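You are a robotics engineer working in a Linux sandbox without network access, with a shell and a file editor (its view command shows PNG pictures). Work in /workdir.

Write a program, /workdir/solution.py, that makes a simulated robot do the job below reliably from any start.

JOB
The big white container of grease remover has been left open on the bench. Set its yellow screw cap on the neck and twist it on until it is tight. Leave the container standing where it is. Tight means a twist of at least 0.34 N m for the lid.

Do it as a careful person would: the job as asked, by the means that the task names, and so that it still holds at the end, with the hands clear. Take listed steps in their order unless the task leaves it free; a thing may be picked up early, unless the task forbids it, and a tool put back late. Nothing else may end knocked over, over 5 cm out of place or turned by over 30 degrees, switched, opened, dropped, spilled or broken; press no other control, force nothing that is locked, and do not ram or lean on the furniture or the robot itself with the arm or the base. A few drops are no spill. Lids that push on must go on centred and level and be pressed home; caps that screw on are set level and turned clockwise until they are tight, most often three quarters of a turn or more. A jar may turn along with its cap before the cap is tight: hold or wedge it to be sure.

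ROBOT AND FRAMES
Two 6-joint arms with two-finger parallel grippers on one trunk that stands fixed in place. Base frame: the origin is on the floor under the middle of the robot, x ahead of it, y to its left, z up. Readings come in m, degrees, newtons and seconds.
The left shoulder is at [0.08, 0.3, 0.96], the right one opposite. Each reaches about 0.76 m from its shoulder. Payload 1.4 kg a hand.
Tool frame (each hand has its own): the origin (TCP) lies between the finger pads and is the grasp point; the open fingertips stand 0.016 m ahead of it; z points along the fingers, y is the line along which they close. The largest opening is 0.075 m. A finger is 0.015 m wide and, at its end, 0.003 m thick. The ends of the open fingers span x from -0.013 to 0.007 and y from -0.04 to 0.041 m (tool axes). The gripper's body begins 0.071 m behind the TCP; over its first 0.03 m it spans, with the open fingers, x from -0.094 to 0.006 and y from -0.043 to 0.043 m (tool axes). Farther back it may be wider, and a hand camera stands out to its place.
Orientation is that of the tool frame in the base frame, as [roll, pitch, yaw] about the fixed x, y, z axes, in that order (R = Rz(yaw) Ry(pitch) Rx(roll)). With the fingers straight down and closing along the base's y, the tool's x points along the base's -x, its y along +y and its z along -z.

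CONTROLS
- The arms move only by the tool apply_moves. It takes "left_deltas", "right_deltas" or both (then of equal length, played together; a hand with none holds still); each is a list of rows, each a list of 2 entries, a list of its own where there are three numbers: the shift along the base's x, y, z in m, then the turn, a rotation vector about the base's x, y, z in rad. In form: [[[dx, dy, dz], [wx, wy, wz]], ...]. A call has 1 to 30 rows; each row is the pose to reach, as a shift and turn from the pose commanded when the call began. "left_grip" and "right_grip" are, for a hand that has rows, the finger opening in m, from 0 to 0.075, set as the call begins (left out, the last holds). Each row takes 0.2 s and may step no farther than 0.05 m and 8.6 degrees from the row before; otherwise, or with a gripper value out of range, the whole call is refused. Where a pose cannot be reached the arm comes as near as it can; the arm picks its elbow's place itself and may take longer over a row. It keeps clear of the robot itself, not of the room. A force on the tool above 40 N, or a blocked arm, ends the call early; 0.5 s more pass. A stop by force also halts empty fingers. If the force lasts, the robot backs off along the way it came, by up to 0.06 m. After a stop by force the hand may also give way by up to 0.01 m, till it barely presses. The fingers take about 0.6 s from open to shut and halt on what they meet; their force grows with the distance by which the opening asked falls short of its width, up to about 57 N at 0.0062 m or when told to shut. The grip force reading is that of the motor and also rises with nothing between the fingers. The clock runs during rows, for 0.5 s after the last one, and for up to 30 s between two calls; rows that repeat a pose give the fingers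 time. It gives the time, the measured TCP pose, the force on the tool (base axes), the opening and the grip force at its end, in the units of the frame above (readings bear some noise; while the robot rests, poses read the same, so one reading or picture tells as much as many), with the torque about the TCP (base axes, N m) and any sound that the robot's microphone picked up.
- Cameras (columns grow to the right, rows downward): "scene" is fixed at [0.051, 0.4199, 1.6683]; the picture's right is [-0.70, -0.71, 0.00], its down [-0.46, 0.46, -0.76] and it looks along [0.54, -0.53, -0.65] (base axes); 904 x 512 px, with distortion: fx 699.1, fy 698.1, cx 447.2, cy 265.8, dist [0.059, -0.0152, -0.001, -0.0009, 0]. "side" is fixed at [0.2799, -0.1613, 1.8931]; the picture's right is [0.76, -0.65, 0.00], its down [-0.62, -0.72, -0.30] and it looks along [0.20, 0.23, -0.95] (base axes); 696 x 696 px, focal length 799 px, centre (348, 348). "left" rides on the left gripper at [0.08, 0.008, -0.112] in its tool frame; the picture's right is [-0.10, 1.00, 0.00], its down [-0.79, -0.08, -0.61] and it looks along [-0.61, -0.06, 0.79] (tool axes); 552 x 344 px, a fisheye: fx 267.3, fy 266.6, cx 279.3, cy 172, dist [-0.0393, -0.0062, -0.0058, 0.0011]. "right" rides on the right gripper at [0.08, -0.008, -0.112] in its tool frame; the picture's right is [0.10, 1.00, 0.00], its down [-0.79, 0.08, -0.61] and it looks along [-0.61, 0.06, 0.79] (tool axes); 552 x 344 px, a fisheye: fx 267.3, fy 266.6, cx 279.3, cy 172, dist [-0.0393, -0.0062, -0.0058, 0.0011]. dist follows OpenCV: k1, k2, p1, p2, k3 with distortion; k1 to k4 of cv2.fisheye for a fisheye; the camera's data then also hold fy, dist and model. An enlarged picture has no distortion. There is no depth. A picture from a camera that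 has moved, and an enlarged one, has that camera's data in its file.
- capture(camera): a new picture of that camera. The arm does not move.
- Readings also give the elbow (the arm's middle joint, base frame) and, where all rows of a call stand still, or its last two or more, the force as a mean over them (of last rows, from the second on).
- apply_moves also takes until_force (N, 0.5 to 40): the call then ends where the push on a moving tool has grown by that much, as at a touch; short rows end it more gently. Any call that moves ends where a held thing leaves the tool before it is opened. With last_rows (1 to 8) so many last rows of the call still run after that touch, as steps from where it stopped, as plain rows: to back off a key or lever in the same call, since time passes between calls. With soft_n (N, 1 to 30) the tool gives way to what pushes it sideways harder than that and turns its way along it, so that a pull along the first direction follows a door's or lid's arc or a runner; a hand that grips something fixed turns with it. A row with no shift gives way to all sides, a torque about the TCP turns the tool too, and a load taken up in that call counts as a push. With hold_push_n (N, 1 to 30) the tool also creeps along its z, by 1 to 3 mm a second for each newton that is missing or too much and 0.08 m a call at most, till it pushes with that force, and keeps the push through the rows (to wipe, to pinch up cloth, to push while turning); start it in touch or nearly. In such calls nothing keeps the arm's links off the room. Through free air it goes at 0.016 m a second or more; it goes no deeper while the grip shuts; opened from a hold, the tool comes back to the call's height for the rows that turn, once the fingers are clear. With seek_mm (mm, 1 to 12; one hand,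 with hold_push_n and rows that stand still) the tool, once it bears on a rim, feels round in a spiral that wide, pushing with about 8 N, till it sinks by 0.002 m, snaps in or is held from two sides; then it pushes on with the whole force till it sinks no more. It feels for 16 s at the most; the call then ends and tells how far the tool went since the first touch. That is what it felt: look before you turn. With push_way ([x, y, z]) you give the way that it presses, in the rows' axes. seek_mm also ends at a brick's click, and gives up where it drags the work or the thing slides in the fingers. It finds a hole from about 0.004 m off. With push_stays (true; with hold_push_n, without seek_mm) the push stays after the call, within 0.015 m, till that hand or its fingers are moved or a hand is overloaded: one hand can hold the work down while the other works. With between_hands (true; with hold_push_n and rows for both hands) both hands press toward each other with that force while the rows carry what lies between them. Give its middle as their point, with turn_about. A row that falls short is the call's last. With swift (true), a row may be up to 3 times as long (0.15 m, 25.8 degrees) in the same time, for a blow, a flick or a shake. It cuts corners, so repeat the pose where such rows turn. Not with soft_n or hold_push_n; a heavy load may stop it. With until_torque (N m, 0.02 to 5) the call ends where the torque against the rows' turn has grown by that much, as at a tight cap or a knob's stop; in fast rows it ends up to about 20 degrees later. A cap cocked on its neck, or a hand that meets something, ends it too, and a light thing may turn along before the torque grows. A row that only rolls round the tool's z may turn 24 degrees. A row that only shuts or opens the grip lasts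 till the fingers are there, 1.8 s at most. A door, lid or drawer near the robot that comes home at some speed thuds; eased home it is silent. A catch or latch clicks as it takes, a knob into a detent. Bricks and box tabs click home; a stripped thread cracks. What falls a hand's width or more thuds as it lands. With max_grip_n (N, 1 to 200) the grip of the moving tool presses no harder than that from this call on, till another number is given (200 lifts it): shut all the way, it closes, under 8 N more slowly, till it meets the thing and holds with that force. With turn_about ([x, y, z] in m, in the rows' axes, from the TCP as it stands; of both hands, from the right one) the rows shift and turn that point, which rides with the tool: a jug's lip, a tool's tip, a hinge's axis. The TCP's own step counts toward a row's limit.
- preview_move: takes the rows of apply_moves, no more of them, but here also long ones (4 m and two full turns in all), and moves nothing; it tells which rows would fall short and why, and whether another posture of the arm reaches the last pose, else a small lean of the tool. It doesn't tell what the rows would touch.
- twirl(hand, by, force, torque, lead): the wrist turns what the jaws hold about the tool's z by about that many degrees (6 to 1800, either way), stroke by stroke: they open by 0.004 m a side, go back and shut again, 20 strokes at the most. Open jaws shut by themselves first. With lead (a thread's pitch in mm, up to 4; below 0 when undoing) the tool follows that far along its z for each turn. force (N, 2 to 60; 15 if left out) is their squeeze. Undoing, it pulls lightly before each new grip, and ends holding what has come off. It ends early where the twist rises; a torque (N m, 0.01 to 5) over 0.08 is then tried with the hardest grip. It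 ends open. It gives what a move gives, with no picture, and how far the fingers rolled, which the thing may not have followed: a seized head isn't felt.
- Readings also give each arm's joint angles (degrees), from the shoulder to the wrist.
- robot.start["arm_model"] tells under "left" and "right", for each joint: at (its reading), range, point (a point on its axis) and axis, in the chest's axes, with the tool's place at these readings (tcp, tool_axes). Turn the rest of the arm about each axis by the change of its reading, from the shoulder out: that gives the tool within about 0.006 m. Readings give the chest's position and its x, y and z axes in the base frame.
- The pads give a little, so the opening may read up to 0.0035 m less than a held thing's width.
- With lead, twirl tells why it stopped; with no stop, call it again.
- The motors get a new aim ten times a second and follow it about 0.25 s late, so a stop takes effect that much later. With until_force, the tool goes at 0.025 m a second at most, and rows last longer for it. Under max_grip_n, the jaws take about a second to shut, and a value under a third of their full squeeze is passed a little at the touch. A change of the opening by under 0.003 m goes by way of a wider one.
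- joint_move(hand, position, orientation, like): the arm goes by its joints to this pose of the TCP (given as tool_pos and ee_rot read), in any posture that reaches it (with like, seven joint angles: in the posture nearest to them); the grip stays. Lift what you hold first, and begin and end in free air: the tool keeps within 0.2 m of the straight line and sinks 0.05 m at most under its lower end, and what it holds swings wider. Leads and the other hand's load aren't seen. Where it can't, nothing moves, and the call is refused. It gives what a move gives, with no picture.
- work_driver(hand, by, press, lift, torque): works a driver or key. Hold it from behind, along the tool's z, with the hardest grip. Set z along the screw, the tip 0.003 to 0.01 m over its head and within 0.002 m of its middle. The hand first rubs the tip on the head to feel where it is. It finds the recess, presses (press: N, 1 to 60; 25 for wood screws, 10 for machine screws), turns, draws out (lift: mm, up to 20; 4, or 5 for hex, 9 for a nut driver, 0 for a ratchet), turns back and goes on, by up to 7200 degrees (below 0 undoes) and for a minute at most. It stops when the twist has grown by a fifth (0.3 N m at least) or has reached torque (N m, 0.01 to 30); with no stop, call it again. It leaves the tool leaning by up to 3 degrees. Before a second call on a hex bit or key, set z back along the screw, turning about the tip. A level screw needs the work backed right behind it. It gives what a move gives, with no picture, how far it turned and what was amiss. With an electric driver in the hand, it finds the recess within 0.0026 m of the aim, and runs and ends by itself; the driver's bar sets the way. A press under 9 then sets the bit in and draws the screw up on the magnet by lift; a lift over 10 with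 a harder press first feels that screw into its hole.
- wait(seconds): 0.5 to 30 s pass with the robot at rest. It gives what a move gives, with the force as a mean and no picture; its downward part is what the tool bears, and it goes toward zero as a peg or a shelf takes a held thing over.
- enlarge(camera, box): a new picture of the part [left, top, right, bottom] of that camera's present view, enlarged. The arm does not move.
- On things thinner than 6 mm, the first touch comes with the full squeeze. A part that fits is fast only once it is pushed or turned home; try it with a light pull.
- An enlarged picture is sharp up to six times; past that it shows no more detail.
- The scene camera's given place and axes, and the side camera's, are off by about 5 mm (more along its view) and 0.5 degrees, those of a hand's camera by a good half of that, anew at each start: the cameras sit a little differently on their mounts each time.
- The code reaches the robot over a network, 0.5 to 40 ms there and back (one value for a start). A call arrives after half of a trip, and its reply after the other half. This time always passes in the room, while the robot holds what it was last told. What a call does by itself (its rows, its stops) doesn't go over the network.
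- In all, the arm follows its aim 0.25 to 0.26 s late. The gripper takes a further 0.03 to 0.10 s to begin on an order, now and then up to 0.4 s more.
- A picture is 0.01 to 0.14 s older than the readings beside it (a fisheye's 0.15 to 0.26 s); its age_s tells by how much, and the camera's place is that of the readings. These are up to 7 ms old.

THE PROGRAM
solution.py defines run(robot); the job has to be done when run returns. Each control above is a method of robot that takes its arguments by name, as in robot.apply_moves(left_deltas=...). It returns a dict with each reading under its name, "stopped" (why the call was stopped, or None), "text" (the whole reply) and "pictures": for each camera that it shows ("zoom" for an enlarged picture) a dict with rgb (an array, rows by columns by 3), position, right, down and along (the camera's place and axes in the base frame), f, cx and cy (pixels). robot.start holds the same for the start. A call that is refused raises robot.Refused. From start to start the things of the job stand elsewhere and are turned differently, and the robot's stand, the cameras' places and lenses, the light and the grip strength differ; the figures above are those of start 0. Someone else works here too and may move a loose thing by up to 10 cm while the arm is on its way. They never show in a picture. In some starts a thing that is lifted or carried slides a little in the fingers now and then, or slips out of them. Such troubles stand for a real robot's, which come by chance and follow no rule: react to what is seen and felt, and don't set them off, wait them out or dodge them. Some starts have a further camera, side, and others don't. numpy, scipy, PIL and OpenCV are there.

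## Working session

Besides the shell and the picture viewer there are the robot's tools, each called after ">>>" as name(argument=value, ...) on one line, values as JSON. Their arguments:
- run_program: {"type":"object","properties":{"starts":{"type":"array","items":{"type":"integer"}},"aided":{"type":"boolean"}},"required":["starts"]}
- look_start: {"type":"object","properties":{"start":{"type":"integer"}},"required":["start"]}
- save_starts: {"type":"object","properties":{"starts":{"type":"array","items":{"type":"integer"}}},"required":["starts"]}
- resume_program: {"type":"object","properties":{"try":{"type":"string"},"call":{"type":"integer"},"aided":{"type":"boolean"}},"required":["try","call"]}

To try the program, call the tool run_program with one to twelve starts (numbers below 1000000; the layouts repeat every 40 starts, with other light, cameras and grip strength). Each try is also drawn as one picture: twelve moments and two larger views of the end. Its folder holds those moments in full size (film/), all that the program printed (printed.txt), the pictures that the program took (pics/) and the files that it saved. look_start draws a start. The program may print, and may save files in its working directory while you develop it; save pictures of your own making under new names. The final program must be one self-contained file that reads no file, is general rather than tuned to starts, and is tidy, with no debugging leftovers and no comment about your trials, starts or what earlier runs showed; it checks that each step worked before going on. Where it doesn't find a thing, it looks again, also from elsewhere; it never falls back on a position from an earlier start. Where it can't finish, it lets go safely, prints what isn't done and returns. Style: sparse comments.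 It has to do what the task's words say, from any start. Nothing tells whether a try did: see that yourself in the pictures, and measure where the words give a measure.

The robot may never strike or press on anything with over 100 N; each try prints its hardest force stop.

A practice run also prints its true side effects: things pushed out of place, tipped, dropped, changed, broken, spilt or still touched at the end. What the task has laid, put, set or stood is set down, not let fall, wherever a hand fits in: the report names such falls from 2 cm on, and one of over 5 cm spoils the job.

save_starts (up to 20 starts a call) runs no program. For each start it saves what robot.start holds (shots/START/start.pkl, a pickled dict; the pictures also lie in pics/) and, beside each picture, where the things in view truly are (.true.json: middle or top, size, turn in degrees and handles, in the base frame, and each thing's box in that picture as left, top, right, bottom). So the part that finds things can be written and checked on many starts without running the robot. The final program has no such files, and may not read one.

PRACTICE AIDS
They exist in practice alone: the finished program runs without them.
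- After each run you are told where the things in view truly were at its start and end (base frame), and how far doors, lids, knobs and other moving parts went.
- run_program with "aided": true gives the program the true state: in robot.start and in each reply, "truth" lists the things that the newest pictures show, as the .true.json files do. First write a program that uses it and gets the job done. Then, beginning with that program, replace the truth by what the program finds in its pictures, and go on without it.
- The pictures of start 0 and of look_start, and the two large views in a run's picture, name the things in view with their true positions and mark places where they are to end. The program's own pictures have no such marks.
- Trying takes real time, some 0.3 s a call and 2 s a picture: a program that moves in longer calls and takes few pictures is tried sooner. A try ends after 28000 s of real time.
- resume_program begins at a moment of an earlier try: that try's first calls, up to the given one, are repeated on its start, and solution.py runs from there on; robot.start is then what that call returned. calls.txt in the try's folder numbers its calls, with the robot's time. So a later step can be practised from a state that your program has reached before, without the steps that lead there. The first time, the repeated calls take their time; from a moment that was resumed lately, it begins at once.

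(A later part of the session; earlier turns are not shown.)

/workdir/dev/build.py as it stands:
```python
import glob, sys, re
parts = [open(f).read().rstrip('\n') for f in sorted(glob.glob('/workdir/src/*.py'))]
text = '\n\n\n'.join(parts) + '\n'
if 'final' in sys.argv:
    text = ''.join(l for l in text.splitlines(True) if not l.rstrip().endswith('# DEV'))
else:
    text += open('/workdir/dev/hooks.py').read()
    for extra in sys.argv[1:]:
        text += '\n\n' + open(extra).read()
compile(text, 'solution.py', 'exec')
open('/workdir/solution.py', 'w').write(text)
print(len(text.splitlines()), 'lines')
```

```bash
cd /workdir && cat src/20_view.py src/30_neck.py src/35_jug.py src/40_cap.py
```

```text
class View:
    """A picture and the camera that took it."""

    def __init__(self, picture, on_hand=False):
        self.rgb = np.asarray(picture["rgb"])
        self.pos = np.array(picture["position"], float)
        self.axes = Rotation.from_matrix(np.column_stack([picture[k] for k in ("right", "down", "along")])).as_matrix()
        self.focal = np.array([picture["f"], picture.get("fy", picture["f"])], float)
        self.centre = np.array([picture["cx"], picture["cy"]], float)
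        self.dist = picture.get("dist")
        self.fisheye = picture.get("model") == "fisheye"
        self.size = np.array(self.rgb.shape[1::-1])
        self.on_hand, self.angle_sd = on_hand, 3.0 if on_hand else 0.5
        self.edge_maps = {}

    def moved(self, turn, shift):
        self.pos, self.axes = turn @ self.pos + shift, turn @ self.axes
        return self

    def project(self, points):
        d = (np.asarray(points) - self.pos) @ self.axes
        k = self.dist
        if self.fisheye:
            t = np.arctan2(norm(d[..., :2]), d[..., 2])[..., None]
            t = np.minimum(t, 1.4)
            xy = unit(d[..., :2]) * t * (1 + k[0] * t**2 + k[1] * t**4 + k[2] * t**6 + k[3] * t**8)
        else:
            xy = d[..., :2] / np.maximum(d[..., 2:], 1e-3)
            if k is not None:
                r = np.minimum((xy**2).sum(-1, keepdims=True), 2.0)
                skew = np.array([k[3], k[2]])
                xy = xy * (1 + k[0] * r + k[1] * r**2 + k[4] * r**3 + 2 * (xy @ skew)[..., None]) + r * skew
        return self.centre + self.focal * xy

    def rays(self, pixels):
        xy = (np.asarray(pixels, float) - self.centre) / self.focal
        if self.dist is not None:
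            undistort = cv2.fisheye.undistortPoints if self.fisheye else cv2.undistortPoints
            xy = undistort(xy.reshape(-1, 1, 2), np.eye(3), np.array(self.dist, float)).reshape(xy.shape)
        return unit(np.concatenate([xy, np.ones_like(xy[..., :1])], -1) @ self.axes.T)

    def on_level(self, pixels, z):
        ray = self.rays(pixels)
        return self.pos + ray * (z - self.pos[2]) / np.minimum(ray[..., 2:], -1e-3)

    def inside(self, pixels, margin=0):
        return ((pixels >= margin) & (pixels <= self.size - 1 - margin)).all(-1)

    def pixel_size(self, point):
        uv = self.project(point + 0.001 * circle(unit(point - self.pos), 4))
        return 0.004 / max(norm(uv[:2] - uv[2:]).sum(), 0.4)

    def grey(self, blur):
        return cv2.GaussianBlur(self.rgb.mean(2, dtype=np.float32), (0, 0), blur)

    def edges(self, blur):
        """The way that brightness rises at each pixel, of a length near 1 at any clear edge."""
        if blur not in self.edge_maps:
            self.edge_maps[blur] = edge_ways(np.log(self.grey(blur) + 25), 0.03 / blur)
        return self.edge_maps[blur]

    @cached_property
    def colours(self):
        """The red, green and blue planes without the picture's colour cast."""
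        image = cv2.GaussianBlur(self.rgb.astype(np.float32), (0, 0), 0.9)
        thin = image[::6, ::6].reshape(-1, 3)
        plain = thin[(np.ptp(thin, axis=1) < 0.3 * thin.max(1)) & (thin.min(1) > 40) & (thin.max(1) < 245)]
        if len(plain) > 50:
            image /= np.median(plain / plain.mean(1, keepdims=True), 0)
        return np.moveaxis(image, -1, 0)

    @cached_property
    def yellow(self):
        r, g, b = self.colours
        return (np.minimum(r, 1.7 * g - 0.7 * b) - b - 2 * np.maximum(g - r, 0)) / (r + 12)

    def yellow_edges(self, blur):
        return edge_ways(cv2.GaussianBlur(np.clip(self.yellow, 0.05, 0.6), (0, 0), blur), 0.04 / blur)


def edge_ways(image, faint):
    slope = np.dstack(np.gradient(image)[::-1])
    return slope / (norm(slope)[..., None] + faint)


def nearest(image, pixels):
    at = np.clip(np.rint(pixels), 0, np.array(image.shape[1::-1]) - 1).astype(int)
    return image[at[..., 1], at[..., 0]]


def sample(image, pixels):
    return map_coordinates(image, [pixels[..., 1], pixels[..., 0]], order=1, mode="nearest")


def peak_offsets(response, steps):
    """Centre of the highest peak in each row, and its height."""
    top = response.max(1, keepdims=True)
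    near = np.abs(steps - steps[response.argmax(1)][:, None]) <= 3
    weight = np.maximum(response - 0.5 * top, 0) * near + 1e-12
    return (weight * steps).sum(1) / weight.sum(1), top[:, 0]


def convex_hull(pixels):
    return cv2.convexHull(pixels.astype(np.float32))[:, 0].astype(float)


def along_hull(hull, spacing):
    """Evenly spaced pixels round a convex hull, and its outward normals there."""
    sides = np.roll(hull, -1, 0) - hull
    run = np.r_[0, np.cumsum(norm(sides))]
    at = np.arange(0, run[-1], spacing)
    k = np.searchsorted(run, at, "right") - 1
    return hull[k] + unit(sides[k]) * (at - run[k])[:, None], unit(sides[k])[:, ::-1] * [1, -1]
def wall_depth(view, centre):
    """How far down the neck's flaring inner wall shows from this view."""
    return np.interp(unit(view.pos - centre)[..., 2], [0.55, 0.92], [0.0132, 0.0095])


def neck_outline(view, centre, axis, wall, count=120):
    """Pixels and outward normals of the rim and of the inner wall's lower edge, for one centre or
    many; which of them show, and which have the dark mouth on their inner side."""
    ring = circle(axis, count)
    sight = unit(view.pos - centre)
    near = unit(np.cross(axis, np.cross(sight, axis))) @ ring.T
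    wall = np.asarray(wall)[..., None]
    pixels, normals = [], []
    for middle in (centre, centre - wall * axis):
        uv = view.project(middle[..., None, :] + NECK_RADIUS * ring)
        normal = unit(np.roll(uv, -1, -2) - np.roll(uv, 1, -2))[..., ::-1] * [-1, 1]
        pixels.append(uv)
        normals.append(normal)
    rise = np.clip(sight @ axis, 0.1, 1)[..., None]
    hidden = np.minimum(0.9, 0.15 + wall * np.sqrt(1 - rise**2) / rise / (2 * NECK_RADIUS))
    every = np.ones(near.shape, bool)
    return (np.concatenate(pixels, -2), np.concatenate(normals, -2),
            np.concatenate([every, near < -hidden], -1), np.concatenate([near > 0.1, every], -1))


def neck_likeness(view, centres, blur):
    uv, normals, seen, dark = neck_outline(view, centres, UP, wall_depth(view, centres), 28)
    along = (nearest(view.edges(blur), uv) * normals).sum(-1) * view.inside(uv)
    return (np.where(dark, along, 0.5 * np.abs(along)) * seen).sum(-1) / seen.sum(-1)


def fit_neck(view, guess, reach):
    """Middle and axis of the neck's mouth as this view has them, and the share of its outline found."""
    pixel = view.pixel_size(guess)
    blur = max(1.0, 0.0009 / pixel)
    span = np.arange(-reach, reach, 0.9 * blur * pixel)
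    sights = guess - view.pos + np.column_stack(grid(span, span)) @ circle(unit(guess - view.pos), 4)[:2]
    fits = []
    for depth in (0.86, 0.93, 1.0, 1.08, 1.16) if view.on_hand else (1.0,):
        starts = view.pos + depth * sights
        fits.append(refine_neck(view, starts[neck_likeness(view, starts, blur).argmax()]))
    return max(fits, key=lambda fit: fit[2])


def refine_neck(view, start):
    pixel, sight, wall = view.pixel_size(start), unit(start - view.pos), wall_depth(view, start)
    grey = np.log(view.grey(1.0) + 25)
    spread = np.r_[[np.radians(5.0 if view.on_hand else 0.05)] * 2, 0.001, 0.03]
    x = np.zeros(6)

    def outline(y):
        return neck_outline(view, start + y[:3], tipped(UP, y[3:5]), wall + y[5])

    for window in (0.003, 0.002, 0.0012, 0.0008):
        uv, normals, seen, dark = outline(x)
        steps = np.arange(-1, 1.001, 0.05) * max(window / pixel, 2.5)
        slope = np.gradient(sample(grey, uv[:, None] + steps[:, None] * normals[:, None]), steps, axis=1)
        offset, strength = peak_offsets(np.where(dark[:, None], slope, np.abs(slope)), steps)
        found = uv + offset[:, None] * normals
        seen &= dark | (((uv - np.roll(uv, len(uv) // 2, 0)) * normals).sum(1) > 1.5 * steps[-1])  # else the two edges mix
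        weight = seen * view.inside(uv) * np.clip(strength / 0.02, 0, 1)

        def misfit(y):
            return ((found - outline(y)[0]) * normals).sum(1) * pixel / 0.0002

        x = least_squares(lambda y: np.r_[misfit(y) * weight, np.r_[y[3:], y[:3] @ sight] / spread], x, max_nfev=15,
                          x_scale=[0.001] * 3 + [0.03] * 2 + [0.001], loss=data_loss(len(uv))).x
    good = (np.abs(misfit(x)) < max(2.0, pixel / 0.0003)) & (weight > 0.3)
    return start + x[:3], tipped(UP, x[3:5]), good[seen].mean()


def data_loss(count):
    """A soft L1 loss on the first residuals and a square one on the priors after them."""
    def loss(z):
        root = np.sqrt(1 + z[:count])
        rho = np.array([z, np.ones_like(z), np.zeros_like(z)])
        rho[:, :count] = 2 * (root - 1), 1 / root, -0.5 / root**3
        return rho
    return loss


def rounded_level(z, back, front, half_width, corner):
    ring = circle(UP, 24)
    side = np.sign(ring.round(6) + 1e-9)
    x = np.where(side[:, 0] > 0, front - corner, back + corner)
    return np.column_stack([x, side[:, 1] * (half_width - corner), np.full(24, z - MOUTH_Z + BENCH_Z)]) + corner * ring


JUG_PARTS = [
    np.vstack([rounded_level(0.004, -0.089, 0.089, 0.061, 0.022), rounded_level(0.122, -0.091, 0.091, 0.063, 0.024)]),
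    np.vstack([rounded_level(0.1, -0.091, 0.035, 0.063, 0.024), rounded_level(0.207, -0.088, 0.035, 0.061, 0.022),
               rounded_level(0.232, -0.06, 0.03, 0.052, 0.012), rounded_level(0.254, -0.024, 0.024, 0.024, 0.024)]),
    np.vstack([rounded_level(0.12, 0.068, 0.09, 0.011, 0.01), rounded_level(0.218, 0.066, 0.088, 0.011, 0.01),
               rounded_level(0.243, 0.02, 0.066, 0.011, 0.01)]),
    np.vstack([rounded_level(z, -0.021, 0.021, 0.021, 0.021) for z in (0.25, 0.271)]),
]
YAWS = np.arange(0, 360, 6)


def jug_outline(view, mouth, yaw):
    """Pixels and outward normals along the container's silhouette, its handle at the heading yaw."""
    turn = rot(UP * np.radians(yaw))
    outlines = [along_hull(convex_hull(view.project(mouth + part @ turn.T)), 0.005 / view.pixel_size(mouth)) for part in JUG_PARTS]
    pixels, normals = map(np.vstack, zip(*outlines))
    depth = np.array([(pixels @ normal.T - (edge * normal).sum(1)).max(1) for edge, normal in outlines])
    shown = depth.min(0) > -1.0
    return pixels[shown], normals[shown]


def silhouette_likeness(view, mouth, yaw):
    uv, normals = jug_outline(view, mouth, yaw)
    pixel = view.pixel_size(mouth)
    across = uv[:, None] + np.linspace(-0.004, 0.004, 5)[:, None] / pixel * normals[:, None]
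    fall = -(nearest(view.edges(1.2), across) * normals[:, None]).sum(-1)
    return ((np.maximum(fall, -0.4 * fall) ** 2).max(1) * view.inside(uv)).mean()


def pale_shoulder(view, mouth):
    """Share of the surface round the neck that is as pale as the container."""
    toward = unit((view.pos - mouth) * [1, 1, 0])
    ring = circle(UP, 36)
    ring = ring[ring @ toward > -0.2]
    points = mouth + np.vstack([0.028 * ring - 0.018 * UP, 0.04 * ring - 0.028 * UP])
    colours = nearest(view.rgb, view.project(points)).astype(float)
    return np.mean((colours.min(1) > 1.05 * np.median(view.rgb[::8, ::8])) & (np.ptp(colours, axis=1) < 0.25 * colours.max(1)))


def neck_candidates(view, low, high):
    """Places over a box of the bench where this view may show the open neck: (likeness, mouth), the best first."""
    levels = MOUTH_Z + np.array([-0.03, -0.015, 0, 0.015, 0.03] if view.on_hand else [0])
    places = np.stack(np.meshgrid(np.arange(low[0], high[0], 0.0025), np.arange(low[1], high[1], 0.0025), levels), -1)
    blur = round(max(1.0, 0.0014 / view.pixel_size(places.mean((0, 1, 2)))), 1)
    likeness = np.array([neck_likeness(view, row, blur) for row in places])
    peaks = (likeness == maximum_filter(likeness, (9, 9, 1))) & (likeness > 0.15)
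    found = [(like * pale_shoulder(view, mouth), mouth) for like, mouth in zip(likeness[peaks], places[peaks])]
    return sorted(found, key=lambda candidate: -candidate[0])


def jug_sightings(view, low, high):
    """Ways that this view may show the container: (score, mouth, likeness by yaw, whether capped), the best first."""
    candidates = [(like, mouth, False) for like, mouth in neck_candidates(view, low, high)[:4]]
    for fit in cap_sightings(view, low, high, MOUTH_Z + CAP_SEATED):
        candidates.append((fit.share, view.on_level(view.project(fit.centre), MOUTH_Z + CAP_SEATED) - CAP_SEATED * UP, True))
    sightings = []
    for like, mouth, capped in candidates:
        by_yaw = np.array([silhouette_likeness(view, mouth, yaw) for yaw in YAWS])
        sightings.append((np.sqrt(like * by_yaw.max()), mouth, by_yaw, capped))
    return sorted(sightings, key=lambda sighting: -sighting[0])
CAP_PROFILE = np.array([[0.0212, 0.011], [0.0222, 0.0107], [0.0229, 0.0100], [0.0232, 0.009],
                        [0.0240, -0.0105], [0.0236, -0.011], [0.0225, -0.011]])
BEARINGS = circle(UP, 144)[:, :2]


def cap_pixels(view, centre, axis):
    """Pixels that span the cap's silhouette, and those round the face that is turned to the camera."""
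    rings = view.project(centre + CAP_PROFILE[:, None, :1] * circle(axis, 64) + CAP_PROFILE[:, None, 1:] * axis)
    return rings.reshape(-1, 2), rings[0 if (view.pos - centre) @ axis > 0 else -1]


def cap_outline(view, centre, axis, spacing):
    """Pixels along the silhouette and the face's near edge, behind which the neck or a glaring top
    may show; their normals out of the yellow; and which belong to the face."""
    (uv, normals), (rim, outward) = (along_hull(convex_hull(pixels), spacing / view.pixel_size(centre))
                                     for pixels in cap_pixels(view, centre, axis))
    face = axis * np.sign((view.pos - centre) @ axis)
    to_wall = unit(view.project(centre - 0.001 * face) - view.project(centre))
    near = (outward @ to_wall > 0.4) & (0.1 < unit(view.pos - centre - CAP_HEIGHT / 2 * face) @ face < 0.85)
    return np.vstack([uv, rim[near]]), np.vstack([normals, -outward[near]]), np.arange(len(uv) + near.sum()) >= len(uv)


def cap_likeness(view, centre, axis, shifts, blur):
    """How much of the cap's outline runs along edges of yellow, for each shift of the cap."""
    uv, normals, _ = cap_outline(view, centre, axis, 0.004)
    uv = view.project(view.pos + view.rays(uv) * norm(centre - view.pos) + shifts[:, None])
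    edges = view.yellow_edges(max(1.0, blur / view.pixel_size(centre)))
    fall = -(nearest(edges, uv) * normals).sum(-1) * view.inside(uv)
    return (fall * np.abs(fall) * np.where(fall > 0, 1.0, 0.5)).mean(1)


def search_cap(views, centre, axis, reach):
    """The place within reach where the cap's outline suits the views best, sought from coarse to fine."""
    sight = unit(centre - views[0].pos)
    frame, depth = np.vstack([circle(sight, 4)[:2], sight]), reach
    while True:
        step = max(reach / 9, 0.001)
        across, along = np.arange(-reach, reach + step / 2, step), np.linspace(-depth, depth, 19 if len(views) > 1 else 11)
        shifts = np.column_stack(grid(across, across, along)) @ frame
        likeness = sum(cap_likeness(view, centre, axis, shifts, 0.6 * step) for view in views)
        centre = centre + shifts[likeness.argmax()]
        if step < 0.0015:
            return centre
        reach, depth = 3 * step, 3 * step if len(views) > 1 else 0.6 * depth


def outside_cap(view, edge, inner, centre, axis):
    """How far (m) each pixel lies outside the cap's silhouette or, where inner, outside its face."""
    body, face = ((pixels @ BEARINGS.T).max(0) for pixels in cap_pixels(view, centre, axis))
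    return (edge @ BEARINGS.T - np.where(inner[:, None], face, body)).max(1) * view.pixel_size(centre)


def edges_near_cap(view, centre, axis, window):
    """The clearest edge from yellow to not yellow by each point of the cap's outline, and its weight."""
    pixel = view.pixel_size(centre)
    uv, normals, inner = cap_outline(view, centre, axis, 0.001)
    steps = np.linspace(-1, 1, 31) * max(window / pixel, 2.0)
    across, out = uv[:, None] + steps[:, None] * normals[:, None], normals[:, None]

    def change(way):
        return norm(np.dstack([sample(plane, across + way) - sample(plane, across - way) for plane in view.colours]))

    side = max(2.0, 0.0006 / pixel) * out
    fading = np.clip((sample(view.yellow, across - side) - sample(view.yellow, across + side)) / 0.25, 0, 1)
    response = np.maximum(change(out) - 2 * change(out[..., ::-1] * [1, -1]), 0) * fading**2
    offset, strength = peak_offsets(response, steps)
    weight = np.clip(strength / 5 - 0.4, 0, 1) * (np.abs(offset) < 0.9 * steps[-1]) * view.inside(uv, 3)
    return uv + offset[:, None] * normals, inner, weight


class CapFit:
    """The cap's pose that explains its outline in one or more views, and the share of the outline found."""

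    def __init__(self, views, centre, axis=UP, reach=0.02, tilt_sd=4.0, height_sd=0.03):
        self.centre, self.axis, self.share, self.error = centre, axis, 0.0, np.inf
        if not views:
            return
        spread = np.array([0.03, 0.03, height_sd, np.radians(tilt_sd), np.radians(tilt_sd)])
        self.centre = search_cap(views, centre, axis, reach)
        x = np.r_[self.centre - centre, 0, 0]

        def misfit(y):
            gaps = [outside_cap(*point, centre + y[:3], tipped(axis, y[3:])) * weight for *point, weight in points]
            return np.concatenate(gaps + [y / spread])

        for window in (0.003, 0.002, 0.002, 0.0015, 0.001, 0.0008, 0.0008):
            points, shares = [], []
            for view in views:
                edge, inner, weight = edges_near_cap(view, self.centre, self.axis, window)
                scale = max(0.4 * window, 0.6 * view.pixel_size(centre))
                miss = outside_cap(view, edge, inner, self.centre, self.axis) / scale
                points.append((view, edge, inner, np.sqrt(weight / (1 + miss**2)) * 0.3 / scale))
                shares.append(np.sum(weight * (np.abs(miss) < 1.5)) / np.sum(~inner))
            result = least_squares(misfit, x, x_scale=[0.001] * 3 + [0.03] * 2, max_nfev=5)
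            x = result.x
            self.centre, self.axis = centre + x[:3], tipped(axis, x[3:])
        self.shares = shares  # DEV
        self.share, self.error = max(shares), np.sqrt(np.diag(np.linalg.inv(result.jac.T @ result.jac))[:3].max())

    @property
    def ok(self):
        return self.share > 0.35


def cap_sightings(view, low, high, level=CAP_ON_BENCH):
    """Fits of a cap at this level to the yellow patches over a box of the bench, the best first."""
    count, labels, _, middles = cv2.connectedComponentsWithStats((view.yellow > 0.2).astype(np.uint8))
    areas = np.bincount(labels[view.yellow > 0.36], minlength=count)
    fits = []
    for middle, area in zip(middles[areas > 20], areas[areas > 20]):
        place = view.on_level(middle, level)
        if (low < place[:2]).all() and (place[:2] < high).all() and 3e-4 < area * view.pixel_size(place)**2 < 6e-3:
            doubt = np.radians(view.angle_sd) * norm(place - view.pos)
            fit = CapFit([view], place, reach=0.02, tilt_sd=view.angle_sd, height_sd=doubt)
            if fit.share > 0.5 and abs(fit.centre[2] - level) < 0.02 + 3 * doubt:
                fits.append(fit)
    return sorted(fits, key=lambda fit: -fit.share)


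def bench_edge(view):
    """The x of the bench's front edge, its innermost long straight line, and the length (m) seen of it."""
    xs, ys = np.arange(0.3, 0.74, 0.002), np.arange(-0.4, 0.4, 0.004)
    grey = np.log(view.grey(0.8) + 25)
    lines = []
    for slant in np.radians(np.arange(-3, 3.01, 0.1) * view.angle_sd):
        x, y = np.meshgrid(xs, ys, indexing="ij")
        uv = view.project(np.dstack([x + slant * y, y, np.full_like(x, BENCH_Z)]))
        rise = np.gradient(sample(grey, uv), axis=0)
        calm = np.roll(maximum_filter(np.abs(rise), (11, 1)), -10, 0) < np.maximum(0.02, 0.15 * np.abs(rise))
        lines.append((np.clip(np.abs(rise) / 0.02 - 0.6, 0, 1) * calm * view.inside(uv, 2)).sum(1) * 0.004)
        lines[-1] = np.vstack([lines[-1], (np.abs(rise) * calm * view.inside(uv, 2)).sum(1)])
    length, strength = np.max(lines, 0)
    inner = np.flatnonzero(length > 0.6 * length.max())
    if not len(inner):
        return 0.0, 0.0
    first = max(0, inner[-1] - 4)
    best = first + strength[first:inner[-1] + 1].argmax()
    return xs[best], length[first:inner[-1] + 1].max()
```

```bash
cd /workdir && python dev/build.py dev/f_fault.py dev/plan1.py && tail -5 solution.py && cat dev/show.sh
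```

```text
1766 lines
Job.__init__, Job.carry, Scout.survey = jinit, carry, survey


PLAN = {0.601: "dropL0.5", 0.672: "dropH0.1", 0.695: "dropH0.3", 0.702: "dropH0.6", 0.744: "dropH1.0", 0.64: "dropH0.8", 0.641: "dropH1.0",
        0.63: "cap1_-90", 0.586: "cap2_-90", 0.656: "jug1_90", 0.59: "jug2_90", 0.611: "cap1_-60"}
#!/bin/bash
# compact digest of a run
f=/workdir/runs/$1/log.txt; [ -f $f ] || f=/workdir/runs/$1/printed.txt
python - "$f" <<'PY'
import sys,re
out=[];tw=[]
last=''
for l in open(sys.argv[1]):
    l=l.rstrip()
    if re.match(r't\d+ ',l):
        last=l
        if not re.search(r' t\d+\s*$',l) and 'jug' in l or ('jug' not in l and not re.search(r'w[\d.]+\s*$',l)): out.append(l[:220])
        continue
    if l.startswith('  > twist'):
        m=re.search(r'\] y(-?\d+)\.0 t\d+ jug.*y(-?\d+)\.0',last)
        tw.append(l.split()[2]+(f'@{(int(m[1])-int(m[2]))%360}' if m else '')); continue
    if tw: out.append('  tw '+' '.join(tw)); tw=[]
    if l.startswith('  > own') and 'True' in l and '-o' not in sys.argv: continue
    if l.startswith('  > neck') or l.startswith('  > jug') : continue
    out.append(re.sub(r'(\d\.\d{4})\d+',r'\1',l)[:200])
print('\n'.join(out))
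PY
```

>>> run_program(starts=[0,1,2,3,4,6,7,9,11,12,13,14], aided=true)

```text
start 0: the program ran to its end; ended at 300 s after 265 calls; force stops 0; side effects: none; picture: runs/037_start0/film.png
truly, at the start (base frame, m): grease remover container middle [0.601, 0.112, 0.941], turned 92.0 degrees; lid middle [0.58, -0.046, 0.811], turned -90.0 degrees; tool drawer middle [0.653, -0.18, 0.687], slid to 0.0 (shut 0.0, open 0.36); inspection pad middle [0.812, -0.2, 0.804], turned -87.0 degrees
truly, at the end (base frame, m): grease remover container middle [0.603, 0.113, 0.941], turned 89.0 degrees; lid middle [0.603, 0.113, 1.076], turned -27.0 degrees; tool drawer middle [0.653, -0.18, 0.687], slid to 0.0 (shut 0.0, open 0.36); inspection pad middle [0.812, -0.2, 0.804], turned -87.0 degrees
truly, parts that move: tool drawer slides from 0 (shut) to 360 (open) mm: 0 at the start, 0 to 0 on the way, 0 at the end; height gauge lever turns from 0 (shut) to 60 (open) degrees: -0 at the start, -0 to -0 on the way, -0 at the end; gauge platen slides from 0 (shut) to 55 (open) mm: -0 at the start, -0 to -0 on the way, -0 at the end; height gauge zero button slides from 0 (shut) to 4 (open) mm: -0 at the start, -0 to -0 on the way, -0 at the end
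Setback: INJECTED drop.
Done: the cap is on the container and tight.

start 1: the program ran to its end; ended at 132 s after 102 calls; force stops 0; side effects: none; picture: runs/037_start1/film.png
truly, at the start (base frame, m): grease remover container middle [0.672, 0.284, 0.941], turned 116.0 degrees; lid middle [0.63, 0.13, 0.811], turned -90.0 degrees; tool drawer middle [0.703, -0.08, 0.687], slid to 0.0 (shut 0.0, open 0.36)
truly, at the end (base frame, m): grease remover container middle [0.672, 0.284, 0.941], turned 116.0 degrees; lid middle [0.755, 0.12, 0.811], turned -42.0 degrees; tool drawer middle [0.703, -0.08, 0.687], slid to 0.0 (shut 0.0, open 0.36)
truly, parts that move: tool drawer slides from 0 (shut) to 360 (open) mm: 0 at the start, 0 to 0 on the way, 0 at the end; height gauge lever turns from 0 (shut) to 60 (open) degrees: -0 at the start, -0 to -0 on the way, -0 at the end; gauge platen slides from 0 (shut) to 55 (open) mm: -0 at the start, -0 to -0 on the way, -0 at the end; air valve turns from 0 (shut) to 90 (open) degrees: 0 at the start, 0 to 0 on the way, 0 at the end
Setback: INJECTED drop.
Setback: the hands have no room to grip the cap.
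Setback: the hands have no room to grip the cap.
Setback: the hands have no room to grip the cap.
Setback: the hands have no room to grip the cap.
Setback: the hands have no room to grip the cap.
Setback: the hands have no room to grip the cap.
Not done: the cap is not screwed on.

start 2: the program ran to its end; ended at 370 s after 309 calls; force stops 0; side effects: none; picture: runs/037_start2/film.png
truly, at the start (base frame, m): grease remover container middle [0.695, 0.095, 0.941], turned -58.0 degrees; lid middle [0.619, -0.14, 0.811], turned -90.0 degrees; tool drawer middle [0.753, -0.18, 0.687], slid to 0.0 (shut 0.0, open 0.36)
truly, at the end (base frame, m): grease remover container middle [0.696, 0.096, 0.941], turned -64.0 degrees; lid middle [0.696, 0.096, 1.076], turned -7.0 degrees; tool drawer middle [0.753, -0.18, 0.687], slid to 0.0 (shut 0.0, open 0.36)
truly, parts that move: tool drawer slides from 0 (shut) to 360 (open) mm: 0 at the start, 0 to 0 on the way, 0 at the end; height gauge lever turns from 0 (shut) to 60 (open) degrees: -0 at the start, -0 to -0 on the way, -0 at the end; gauge platen slides from 0 (shut) to 55 (open) mm: -0 at the start, -0 to -0 on the way, -0 at the end
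Setback: INJECTED drop.
Done: the cap is on the container and tight.

start 3: the program ran to its end; ended at 1215 s after 1263 calls; force stops 0; side effects: none; picture: runs/037_start3/film.png
truly, at the start (base frame, m): grease remover container middle [0.702, 0.258, 0.941], turned 83.0 degrees; lid middle [0.58, 0.051, 0.811], turned -90.0 degrees; tool drawer middle [0.653, -0.18, 0.687], slid to 0.0 (shut 0.0, open 0.36); inspection pad middle [0.812, -0.2, 0.804], turned -87.0 degrees
truly, at the end (base frame, m): grease remover container middle [0.702, 0.258, 0.941], turned 83.0 degrees; lid middle [0.527, 0.0, 0.811], turned -155.0 degrees; tool drawer middle [0.653, -0.18, 0.687], slid to 0.0 (shut 0.0, open 0.36); inspection pad middle [0.812, -0.2, 0.804], turned -87.0 degrees
truly, parts that move: tool drawer slides from 0 (shut) to 360 (open) mm: 0 at the start, 0 to 0 on the way, 0 at the end; height gauge lever turns from 0 (shut) to 60 (open) degrees: -0 at the start, -0 to -0 on the way, -0 at the end; gauge platen slides from 0 (shut) to 55 (open) mm: -0 at the start, -0 to -0 on the way, -0 at the end; height gauge zero button slides from 0 (shut) to 4 (open) mm: -0 at the start, -0 to -0 on the way, -0 at the end; air valve turns from 0 (shut) to 90 (open) degrees: 0 at the start, 0 to 0 on the way, 0 at the end; reset button slides from 0 (shut) to 4 (open) mm: -0 at the start, -0 to -0 on the way, -0 at the end; mastering button slides from 0 (shut) to 4 (open) mm: -0 at the start, -0 to -0 on the way, -0 at the end; belt speed dial turns from 0 (shut) to 120 (open) degrees: 60 at the start, 60 to 60 on the way, 60 at the end
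Setback: INJECTED drop.
Setback: the cap does not go over the neck.
Setback: the cap does not go over the neck.
Setback: the cap does not go over the neck.
Setback: the cap does not go over the neck.
Setback: the cap does not go over the neck.
Setback: the cap does not go over the neck.
Not done: the cap is not screwed on.

start 4: the program ran to its end; ended at 1229 s after 1269 calls; force stops 0; side effects: none; picture: runs/037_start4/film.png
truly, at the start (base frame, m): grease remover container middle [0.744, 0.12, 0.941], turned 173.0 degrees; lid middle [0.667, -0.09, 0.811], turned -90.0 degrees; tool drawer middle [0.703, -0.13, 0.687], slid to 0.0 (shut 0.0, open 0.36)
truly, at the end (base frame, m): grease remover container middle [0.744, 0.12, 0.941], turned 173.0 degrees; lid middle [0.574, -0.023, 0.811], turned 128.0 degrees; tool drawer middle [0.703, -0.13, 0.687], slid to 0.0 (shut 0.0, open 0.36)
truly, parts that move: tool drawer slides from 0 (shut) to 360 (open) mm: 0 at the start, 0 to 0 on the way, 0 at the end; height gauge lever turns from 0 (shut) to 60 (open) degrees: -0 at the start, -0 to -0 on the way, -0 at the end; gauge platen slides from 0 (shut) to 55 (open) mm: -0 at the start, -0 to -0 on the way, -0 at the end; air valve turns from 0 (shut) to 90 (open) degrees: 0 at the start, 0 to 0 on the way, 0 at the end; gauge start button slides from 0 (shut) to 4 (open) mm: -0 at the start, -0 to -0 on the way, -0 at the end; mastering button slides from 0 (shut) to 4 (open) mm: -0 at the start, -0 to -0 on the way, -0 at the end; height gauge zero button slides from 0 (shut) to 4 (open) mm: -0 at the start, -0 to -0 on the way, -0 at the end; reset button slides from 0 (shut) to 4 (open) mm: -0 at the start, -0 to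 -0 on the way, -0 at the end
Setback: INJECTED drop.
Setback: the cap does not go over the neck.
Setback: the cap does not go over the neck.
Setback: the cap does not go over the neck.
Setback: the cap does not go over the neck.
Setback: the cap does not go over the neck.
Setback: the cap does not go over the neck.
Not done: the cap is not screwed on.

start 6: the program ran to its end; ended at 311 s after 203 calls; force stops 0; side effects: degreaser/cap on the floor; picture: runs/037_start6/film.png
truly, at the start (base frame, m): grease remover container middle [0.64, 0.129, 0.941], turned -160.0 degrees; lid middle [0.661, -0.09, 0.811], turned -90.0 degrees; tool drawer middle [0.653, -0.13, 0.687], slid to 0.0 (shut 0.0, open 0.36); inspection pad middle [0.812, -0.15, 0.804], turned -87.0 degrees
truly, at the end (base frame, m): grease remover container middle [0.64, 0.129, 0.941], turned -160.0 degrees; tool drawer middle [0.653, -0.13, 0.687], slid to 0.0 (shut 0.0, open 0.36); inspection pad middle [0.812, -0.15, 0.804], turned -87.0 degrees
truly, parts that move: tool drawer slides from 0 (shut) to 360 (open) mm: 0 at the start, 0 to 0 on the way, 0 at the end; height gauge lever turns from 0 (shut) to 60 (open) degrees: -0 at the start, -0 to -0 on the way, -0 at the end; gauge platen slides from 0 (shut) to 55 (open) mm: -0 at the start, -0 to -0 on the way, -0 at the end; air valve turns from 0 (shut) to 90 (open) degrees: 0 at the start, 0 to 0 on the way, 0 at the end; gauge start button slides from 0 (shut) to 4 (open) mm: -0 at the start, -0 to -0 on the way, -0 at the end; mastering button slides from 0 (shut) to 4 (open) mm: -0 at the start, -0 to -0 on the way, -0 at the end; reset button slides from 0 (shut) to 4 (open) mm: -0 at the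 start, -0 to -0 on the way, -0 at the end; height gauge zero button slides from 0 (shut) to 4 (open) mm: -0 at the start, -0 to -0 on the way, -0 at the end
Setback: INJECTED drop.
Setback: a pose is out of the left arm's reach.
Setback: a pose is out of the left arm's reach.
Setback: a pose is out of the left arm's reach.
Setback: a pose is out of the left arm's reach.
Setback: a pose is out of the left arm's reach.
Setback: a pose is out of the left arm's reach.
Not done: the cap is not screwed on.

start 7: the program ran to its end; ended at 311 s after 202 calls; force stops 0; side effects: degreaser/cap on the floor; picture: runs/037_start7/film.png
truly, at the start (base frame, m): grease remover container middle [0.641, -0.022, 0.941], turned 16.0 degrees; lid middle [0.58, -0.18, 0.811], turned -90.0 degrees; tool drawer middle [0.653, -0.18, 0.687], slid to 0.0 (shut 0.0, open 0.36); inspection pad middle [0.812, -0.2, 0.804], turned -87.0 degrees
truly, at the end (base frame, m): grease remover container middle [0.641, -0.022, 0.941], turned 16.0 degrees; tool drawer middle [0.653, -0.18, 0.687], slid to 0.0 (shut 0.0, open 0.36); inspection pad middle [0.812, -0.2, 0.804], turned -87.0 degrees
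truly, parts that move: tool drawer slides from 0 (shut) to 360 (open) mm: 0 at the start, 0 to 0 on the way, 0 at the end; height gauge lever turns from 0 (shut) to 60 (open) degrees: -0 at the start, -0 to -0 on the way, -0 at the end; air valve turns from 0 (shut) to 90 (open) degrees: 0 at the start, 0 to 0 on the way, 0 at the end; gauge platen slides from 0 (shut) to 55 (open) mm: -0 at the start, -0 to -0 on the way, -0 at the end; mastering button slides from 0 (shut) to 4 (open) mm: -0 at the start, -0 to -0 on the way, -0 at the end; gauge start button slides from 0 (shut) to 4 (open) mm: -0 at the start, -0 to -0 on the way, -0 at the end; reset button slides from 0 (shut) to 4 (open) mm: -0 at the start, -0 to -0 on the way, -0 at the end
Setback: INJECTED drop.
Setback: a pose is out of the left arm's reach.
Setback: a pose is out of the left arm's reach.
Setback: a pose is out of the left arm's reach.
Setback: a pose is out of the left arm's reach.
Setback: a pose is out of the left arm's reach.
Setback: a pose is out of the left arm's reach.
Not done: the cap is not screwed on.

start 9: the program ran to its end; ended at 332 s after 278 calls; force stops 0; side effects: none; picture: runs/037_start9/film.png
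truly, at the start (base frame, m): grease remover container middle [0.63, -0.05, 0.941], turned -132.0 degrees; lid middle [0.63, -0.243, 0.811], turned -90.0 degrees; tool drawer middle [0.703, -0.13, 0.687], slid to 0.0 (shut 0.0, open 0.36)
truly, at the end (base frame, m): grease remover container middle [0.629, -0.05, 0.941], turned -137.0 degrees; lid middle [0.629, -0.05, 1.076], turned 26.0 degrees; tool drawer middle [0.703, -0.13, 0.687], slid to 0.0 (shut 0.0, open 0.36)
truly, parts that move: tool drawer slides from 0 (shut) to 360 (open) mm: 0 at the start, 0 to 0 on the way, 0 at the end; air valve turns from 0 (shut) to 90 (open) degrees: 0 at the start, 0 to 0 on the way, 0 at the end; height gauge lever turns from 0 (shut) to 60 (open) degrees: -0 at the start, -0 to -0 on the way, -0 at the end; gauge platen slides from 0 (shut) to 55 (open) mm: -0 at the start, -0 to -0 on the way, -0 at the end; belt speed dial turns from 0 (shut) to 120 (open) degrees: 60 at the start, 60 to 60 on the way, 60 at the end; reset button slides from 0 (shut) to 4 (open) mm: -0 at the start, -0 to -0 on the way, -0 at the end
Setback: the cap has been moved.
Done: the cap is on the container and tight.

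start 11: the program ran to its end; ended at 345 s after 274 calls; force stops 0; side effects: none; picture: runs/037_start11/film.png
truly, at the start (base frame, m): grease remover container middle [0.586, 0.285, 0.941], turned 87.0 degrees; tool drawer middle [0.703, -0.18, 0.687], slid to 0.0 (shut 0.0, open 0.36); lid middle [0.63, 0.057, 0.811], turned -90.0 degrees
truly, at the end (base frame, m): grease remover container middle [0.586, 0.285, 0.941], turned 82.0 degrees; lid middle [0.586, 0.285, 1.076], turned 30.0 degrees; tool drawer middle [0.703, -0.18, 0.687], slid to 0.0 (shut 0.0, open 0.36)
truly, parts that move: tool drawer slides from 0 (shut) to 360 (open) mm: 0 at the start, 0 to 0 on the way, 0 at the end; height gauge lever turns from 0 (shut) to 60 (open) degrees: -0 at the start, -0 to -0 on the way, -0 at the end; gauge platen slides from 0 (shut) to 55 (open) mm: -0 at the start, -0 to -0 on the way, -0 at the end; height gauge zero button slides from 0 (shut) to 4 (open) mm: -0 at the start, -0 to -0 on the way, -0 at the end; gauge start button slides from 0 (shut) to 4 (open) mm: -0 at the start, -0 to -0 on the way, -0 at the end; mastering button slides from 0 (shut) to 4 (open) mm: -0 at the start, -0 to -0 on the way, -0 at the end; reset button slides from 0 (shut) to 4 (open) mm: -0 at the start, -0 to -0 on the way, -0 at the end; air valve turns from 0 (shut) to 90 (open) degrees: 0 at the start, 0 to 0 on the way, 0 at the end
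Setback: the cap has been moved.
Done: the cap is on the container and tight.

start 12: the program ran to its end; ended at 330 s after 275 calls; force stops 0; side effects: none; picture: runs/037_start12/film.png
truly, at the start (base frame, m): grease remover container middle [0.656, -0.075, 0.941], turned -169.0 degrees; lid middle [0.68, -0.283, 0.811], turned -90.0 degrees; tool drawer middle [0.753, -0.13, 0.687], slid to 0.0 (shut 0.0, open 0.36)
truly, at the end (base frame, m): grease remover container middle [0.656, -0.072, 0.941], turned 178.0 degrees; lid middle [0.656, -0.072, 1.076], turned 14.0 degrees; tool drawer middle [0.753, -0.13, 0.687], slid to 0.0 (shut 0.0, open 0.36)
truly, parts that move: tool drawer slides from 0 (shut) to 360 (open) mm: 0 at the start, 0 to 0 on the way, 0 at the end; air valve turns from 0 (shut) to 90 (open) degrees: 0 at the start, 0 to 0 on the way, 0 at the end; height gauge lever turns from 0 (shut) to 60 (open) degrees: -0 at the start, -0 to -0 on the way, -0 at the end; belt speed dial turns from 0 (shut) to 120 (open) degrees: 60 at the start, 60 to 60 on the way, 60 at the end; gauge platen slides from 0 (shut) to 55 (open) mm: -0 at the start, -0 to -0 on the way, -0 at the end
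Setback: the container has been moved.
Done: the cap is on the container and tight.

start 13: the program ran to its end; ended at 311 s after 263 calls; force stops 0; side effects: none; picture: runs/037_start13/film.png
truly, at the start (base frame, m): grease remover container middle [0.59, 0.006, 0.941], turned -79.0 degrees; lid middle [0.63, -0.201, 0.811], turned -90.0 degrees; tool drawer middle [0.703, -0.13, 0.687], slid to 0.0 (shut 0.0, open 0.36)
truly, at the end (base frame, m): grease remover container middle [0.59, 0.007, 0.941], turned -88.0 degrees; lid middle [0.59, 0.007, 1.076], turned -11.0 degrees; tool drawer middle [0.703, -0.13, 0.687], slid to 0.0 (shut 0.0, open 0.36)
truly, parts that move: tool drawer slides from 0 (shut) to 360 (open) mm: 0 at the start, 0 to 0 on the way, 0 at the end; air valve turns from 0 (shut) to 90 (open) degrees: 0 at the start, 0 to 0 on the way, 0 at the end; height gauge lever turns from 0 (shut) to 60 (open) degrees: -0 at the start, -0 to -0 on the way, -0 at the end; gauge platen slides from 0 (shut) to 55 (open) mm: -0 at the start, -0 to -0 on the way, -0 at the end; reset button slides from 0 (shut) to 4 (open) mm: -0 at the start, -0 to -0 on the way, -0 at the end; mastering button slides from 0 (shut) to 4 (open) mm: -0 at the start, -0 to -0 on the way, -0 at the end
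Setback: the container has been moved.
Done: the cap is on the container and tight.

start 14: the program ran to its end; ended at 283 s after 238 calls; force stops 0; side effects: none; picture: runs/037_start14/film.png
truly, at the start (base frame, m): grease remover container middle [0.611, 0.083, 0.941], turned -128.0 degrees; lid middle [0.54, -0.09, 0.811], turned -90.0 degrees; tool drawer middle [0.653, -0.13, 0.687], slid to 0.0 (shut 0.0, open 0.36)
truly, at the end (base frame, m): grease remover container middle [0.611, 0.082, 0.941], turned -134.0 degrees; lid middle [0.611, 0.082, 1.076], turned 48.0 degrees; tool drawer middle [0.653, -0.13, 0.687], slid to 0.0 (shut 0.0, open 0.36)
truly, parts that move: tool drawer slides from 0 (shut) to 360 (open) mm: 0 at the start, 0 to 0 on the way, 0 at the end; height gauge lever turns from 0 (shut) to 60 (open) degrees: -0 at the start, -0 to -0 on the way, -0 at the end; gauge platen slides from 0 (shut) to 55 (open) mm: -0 at the start, -0 to -0 on the way, -0 at the end; air valve turns from 0 (shut) to 90 (open) degrees: 0 at the start, 0 to 0 on the way, 0 at the end; height gauge zero button slides from 0 (shut) to 4 (open) mm: -0 at the start, -0 to -0 on the way, -0 at the end
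Setback: the cap has been moved.
Done: the cap is on the container and tight.
```

```bash
cd /workdir && bash dev/show.sh 037_start6 | sed -n 1,200p | cut -c1-180 | tail -40; echo; bash dev/show.sh 037_start1 | tail -12 | cut -c1-180; ls runs/037_start3 runs/037_start3/pics | head -60
```

```text
FAULT dropH0.8
  > survey 0.4820 [0.6409 0.1279 1.071 ] 204 False [ 0.6629 -0.0912  0.811 ] ['side', 'scene']
  > plan left 8 None
  > stage right 47 19.1124 [ 0.533 -0.06   0.811] 26.9128
  > calibrate right [ 4.  -5.7  2.7] [ 0.1 -0.2  0.  -0.4  1.  -1.6] [ 0.1  0.   0.   0.2 -0.1]
  > calibrate right [-1.8  1.6 -1.7] [ 0.5 -0.1  0.3 -0.5  1.4 -2.6] [ 0.2 -0.   0.   0.2 -0.1]
  > survey 0.4820 [0.6409 0.1279 1.071 ] 204 False [ 0.5327 -0.0601  0.811 ] ['side', 'scene']
  > plan left 8 -29.2925
  > calibrate left [-4.2 -3.  16.4] [ 0.6 -2.1  0.7 -0.2  0.3 -0.1] [ 1.  -0.6 -0.1  0.2 -0.1]
  > calibrate left [-5.7 -0.7 -5.5] [ 0.9 -2.   1.5 -0.5  0.1  0.3] [ 0.2 -0.1  0.   0.7 -0.5]
t86 l n1 [0.598  0.0777 1.1146] [-20.7   9.3   0.5] F[-2  0 -1] Mz0.01 w75.1 lid rel[-47 -57 57] y-71.0 t0 jug[0.64 0.129] y-160.0 t0  thud, thud
Setback: INJECTED drop.
Setback: a pose is out of the left arm's reach.
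Setback: a pose is out of the left arm's reach.
Setback: a pose is out of the left arm's reach.
Setback: a pose is out of the left arm's reach.
Setback: a pose is out of the left arm's reach.
Setback: a pose is out of the left arm's reach.
Not done: the cap is not screwed on.

  > plan left 8 None
Setback: the hands have no room to grip the cap.
  > survey 0.5320 [0.6739 0.2861 1.071 ] 114 False [0.758  0.1235 0.811 ] ['side', 'scene']
  > plan left 8 None
Setback: the hands have no room to grip the cap.
  > survey 0.5320 [0.6739 0.2861 1.071 ] 114 False [0.7581 0.1235 0.811 ] ['side', 'scene']
  > plan left 8 None
Setback: the hands have no room to grip the cap.
  > survey 0.5320 [0.6739 0.2861 1.071 ] 114 False [0.758  0.1235 0.811 ] ['side', 'scene']
  > plan left 8 None
Setback: the hands have no room to grip the cap.
Not done: the cap is not screwed on.
runs/037_start3:
calls.txt
film
film.png
held_01.png
held_02.png
held_03.png
held_04.png
held_05.png
held_06.png
held_07.png
held_08.png
held_09.png
held_10.png
held_100.png
held_101.png
held_102.png
held_103.png
held_104.png
held_105.png
held_106.png
held_107.png
held_108.png
held_109.png
held_11.png
held_110.png
held_111.png
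held_112.png
held_113.png
held_114.png
held_115.png
held_116.png
held_117.png
held_118.png
held_119.png
held_12.png
held_120.png
held_121.png
held_122.png
held_123.png
held_124.png
held_125.png
held_126.png
held_127.png
held_128.png
held_129.png
held_13.png
held_130.png
held_131.png
held_132.png
held_133.png
held_134.png
held_135.png
held_136.png
held_137.png
held_138.png
held_139.png
held_14.png
held_15.png
held_16.png
```

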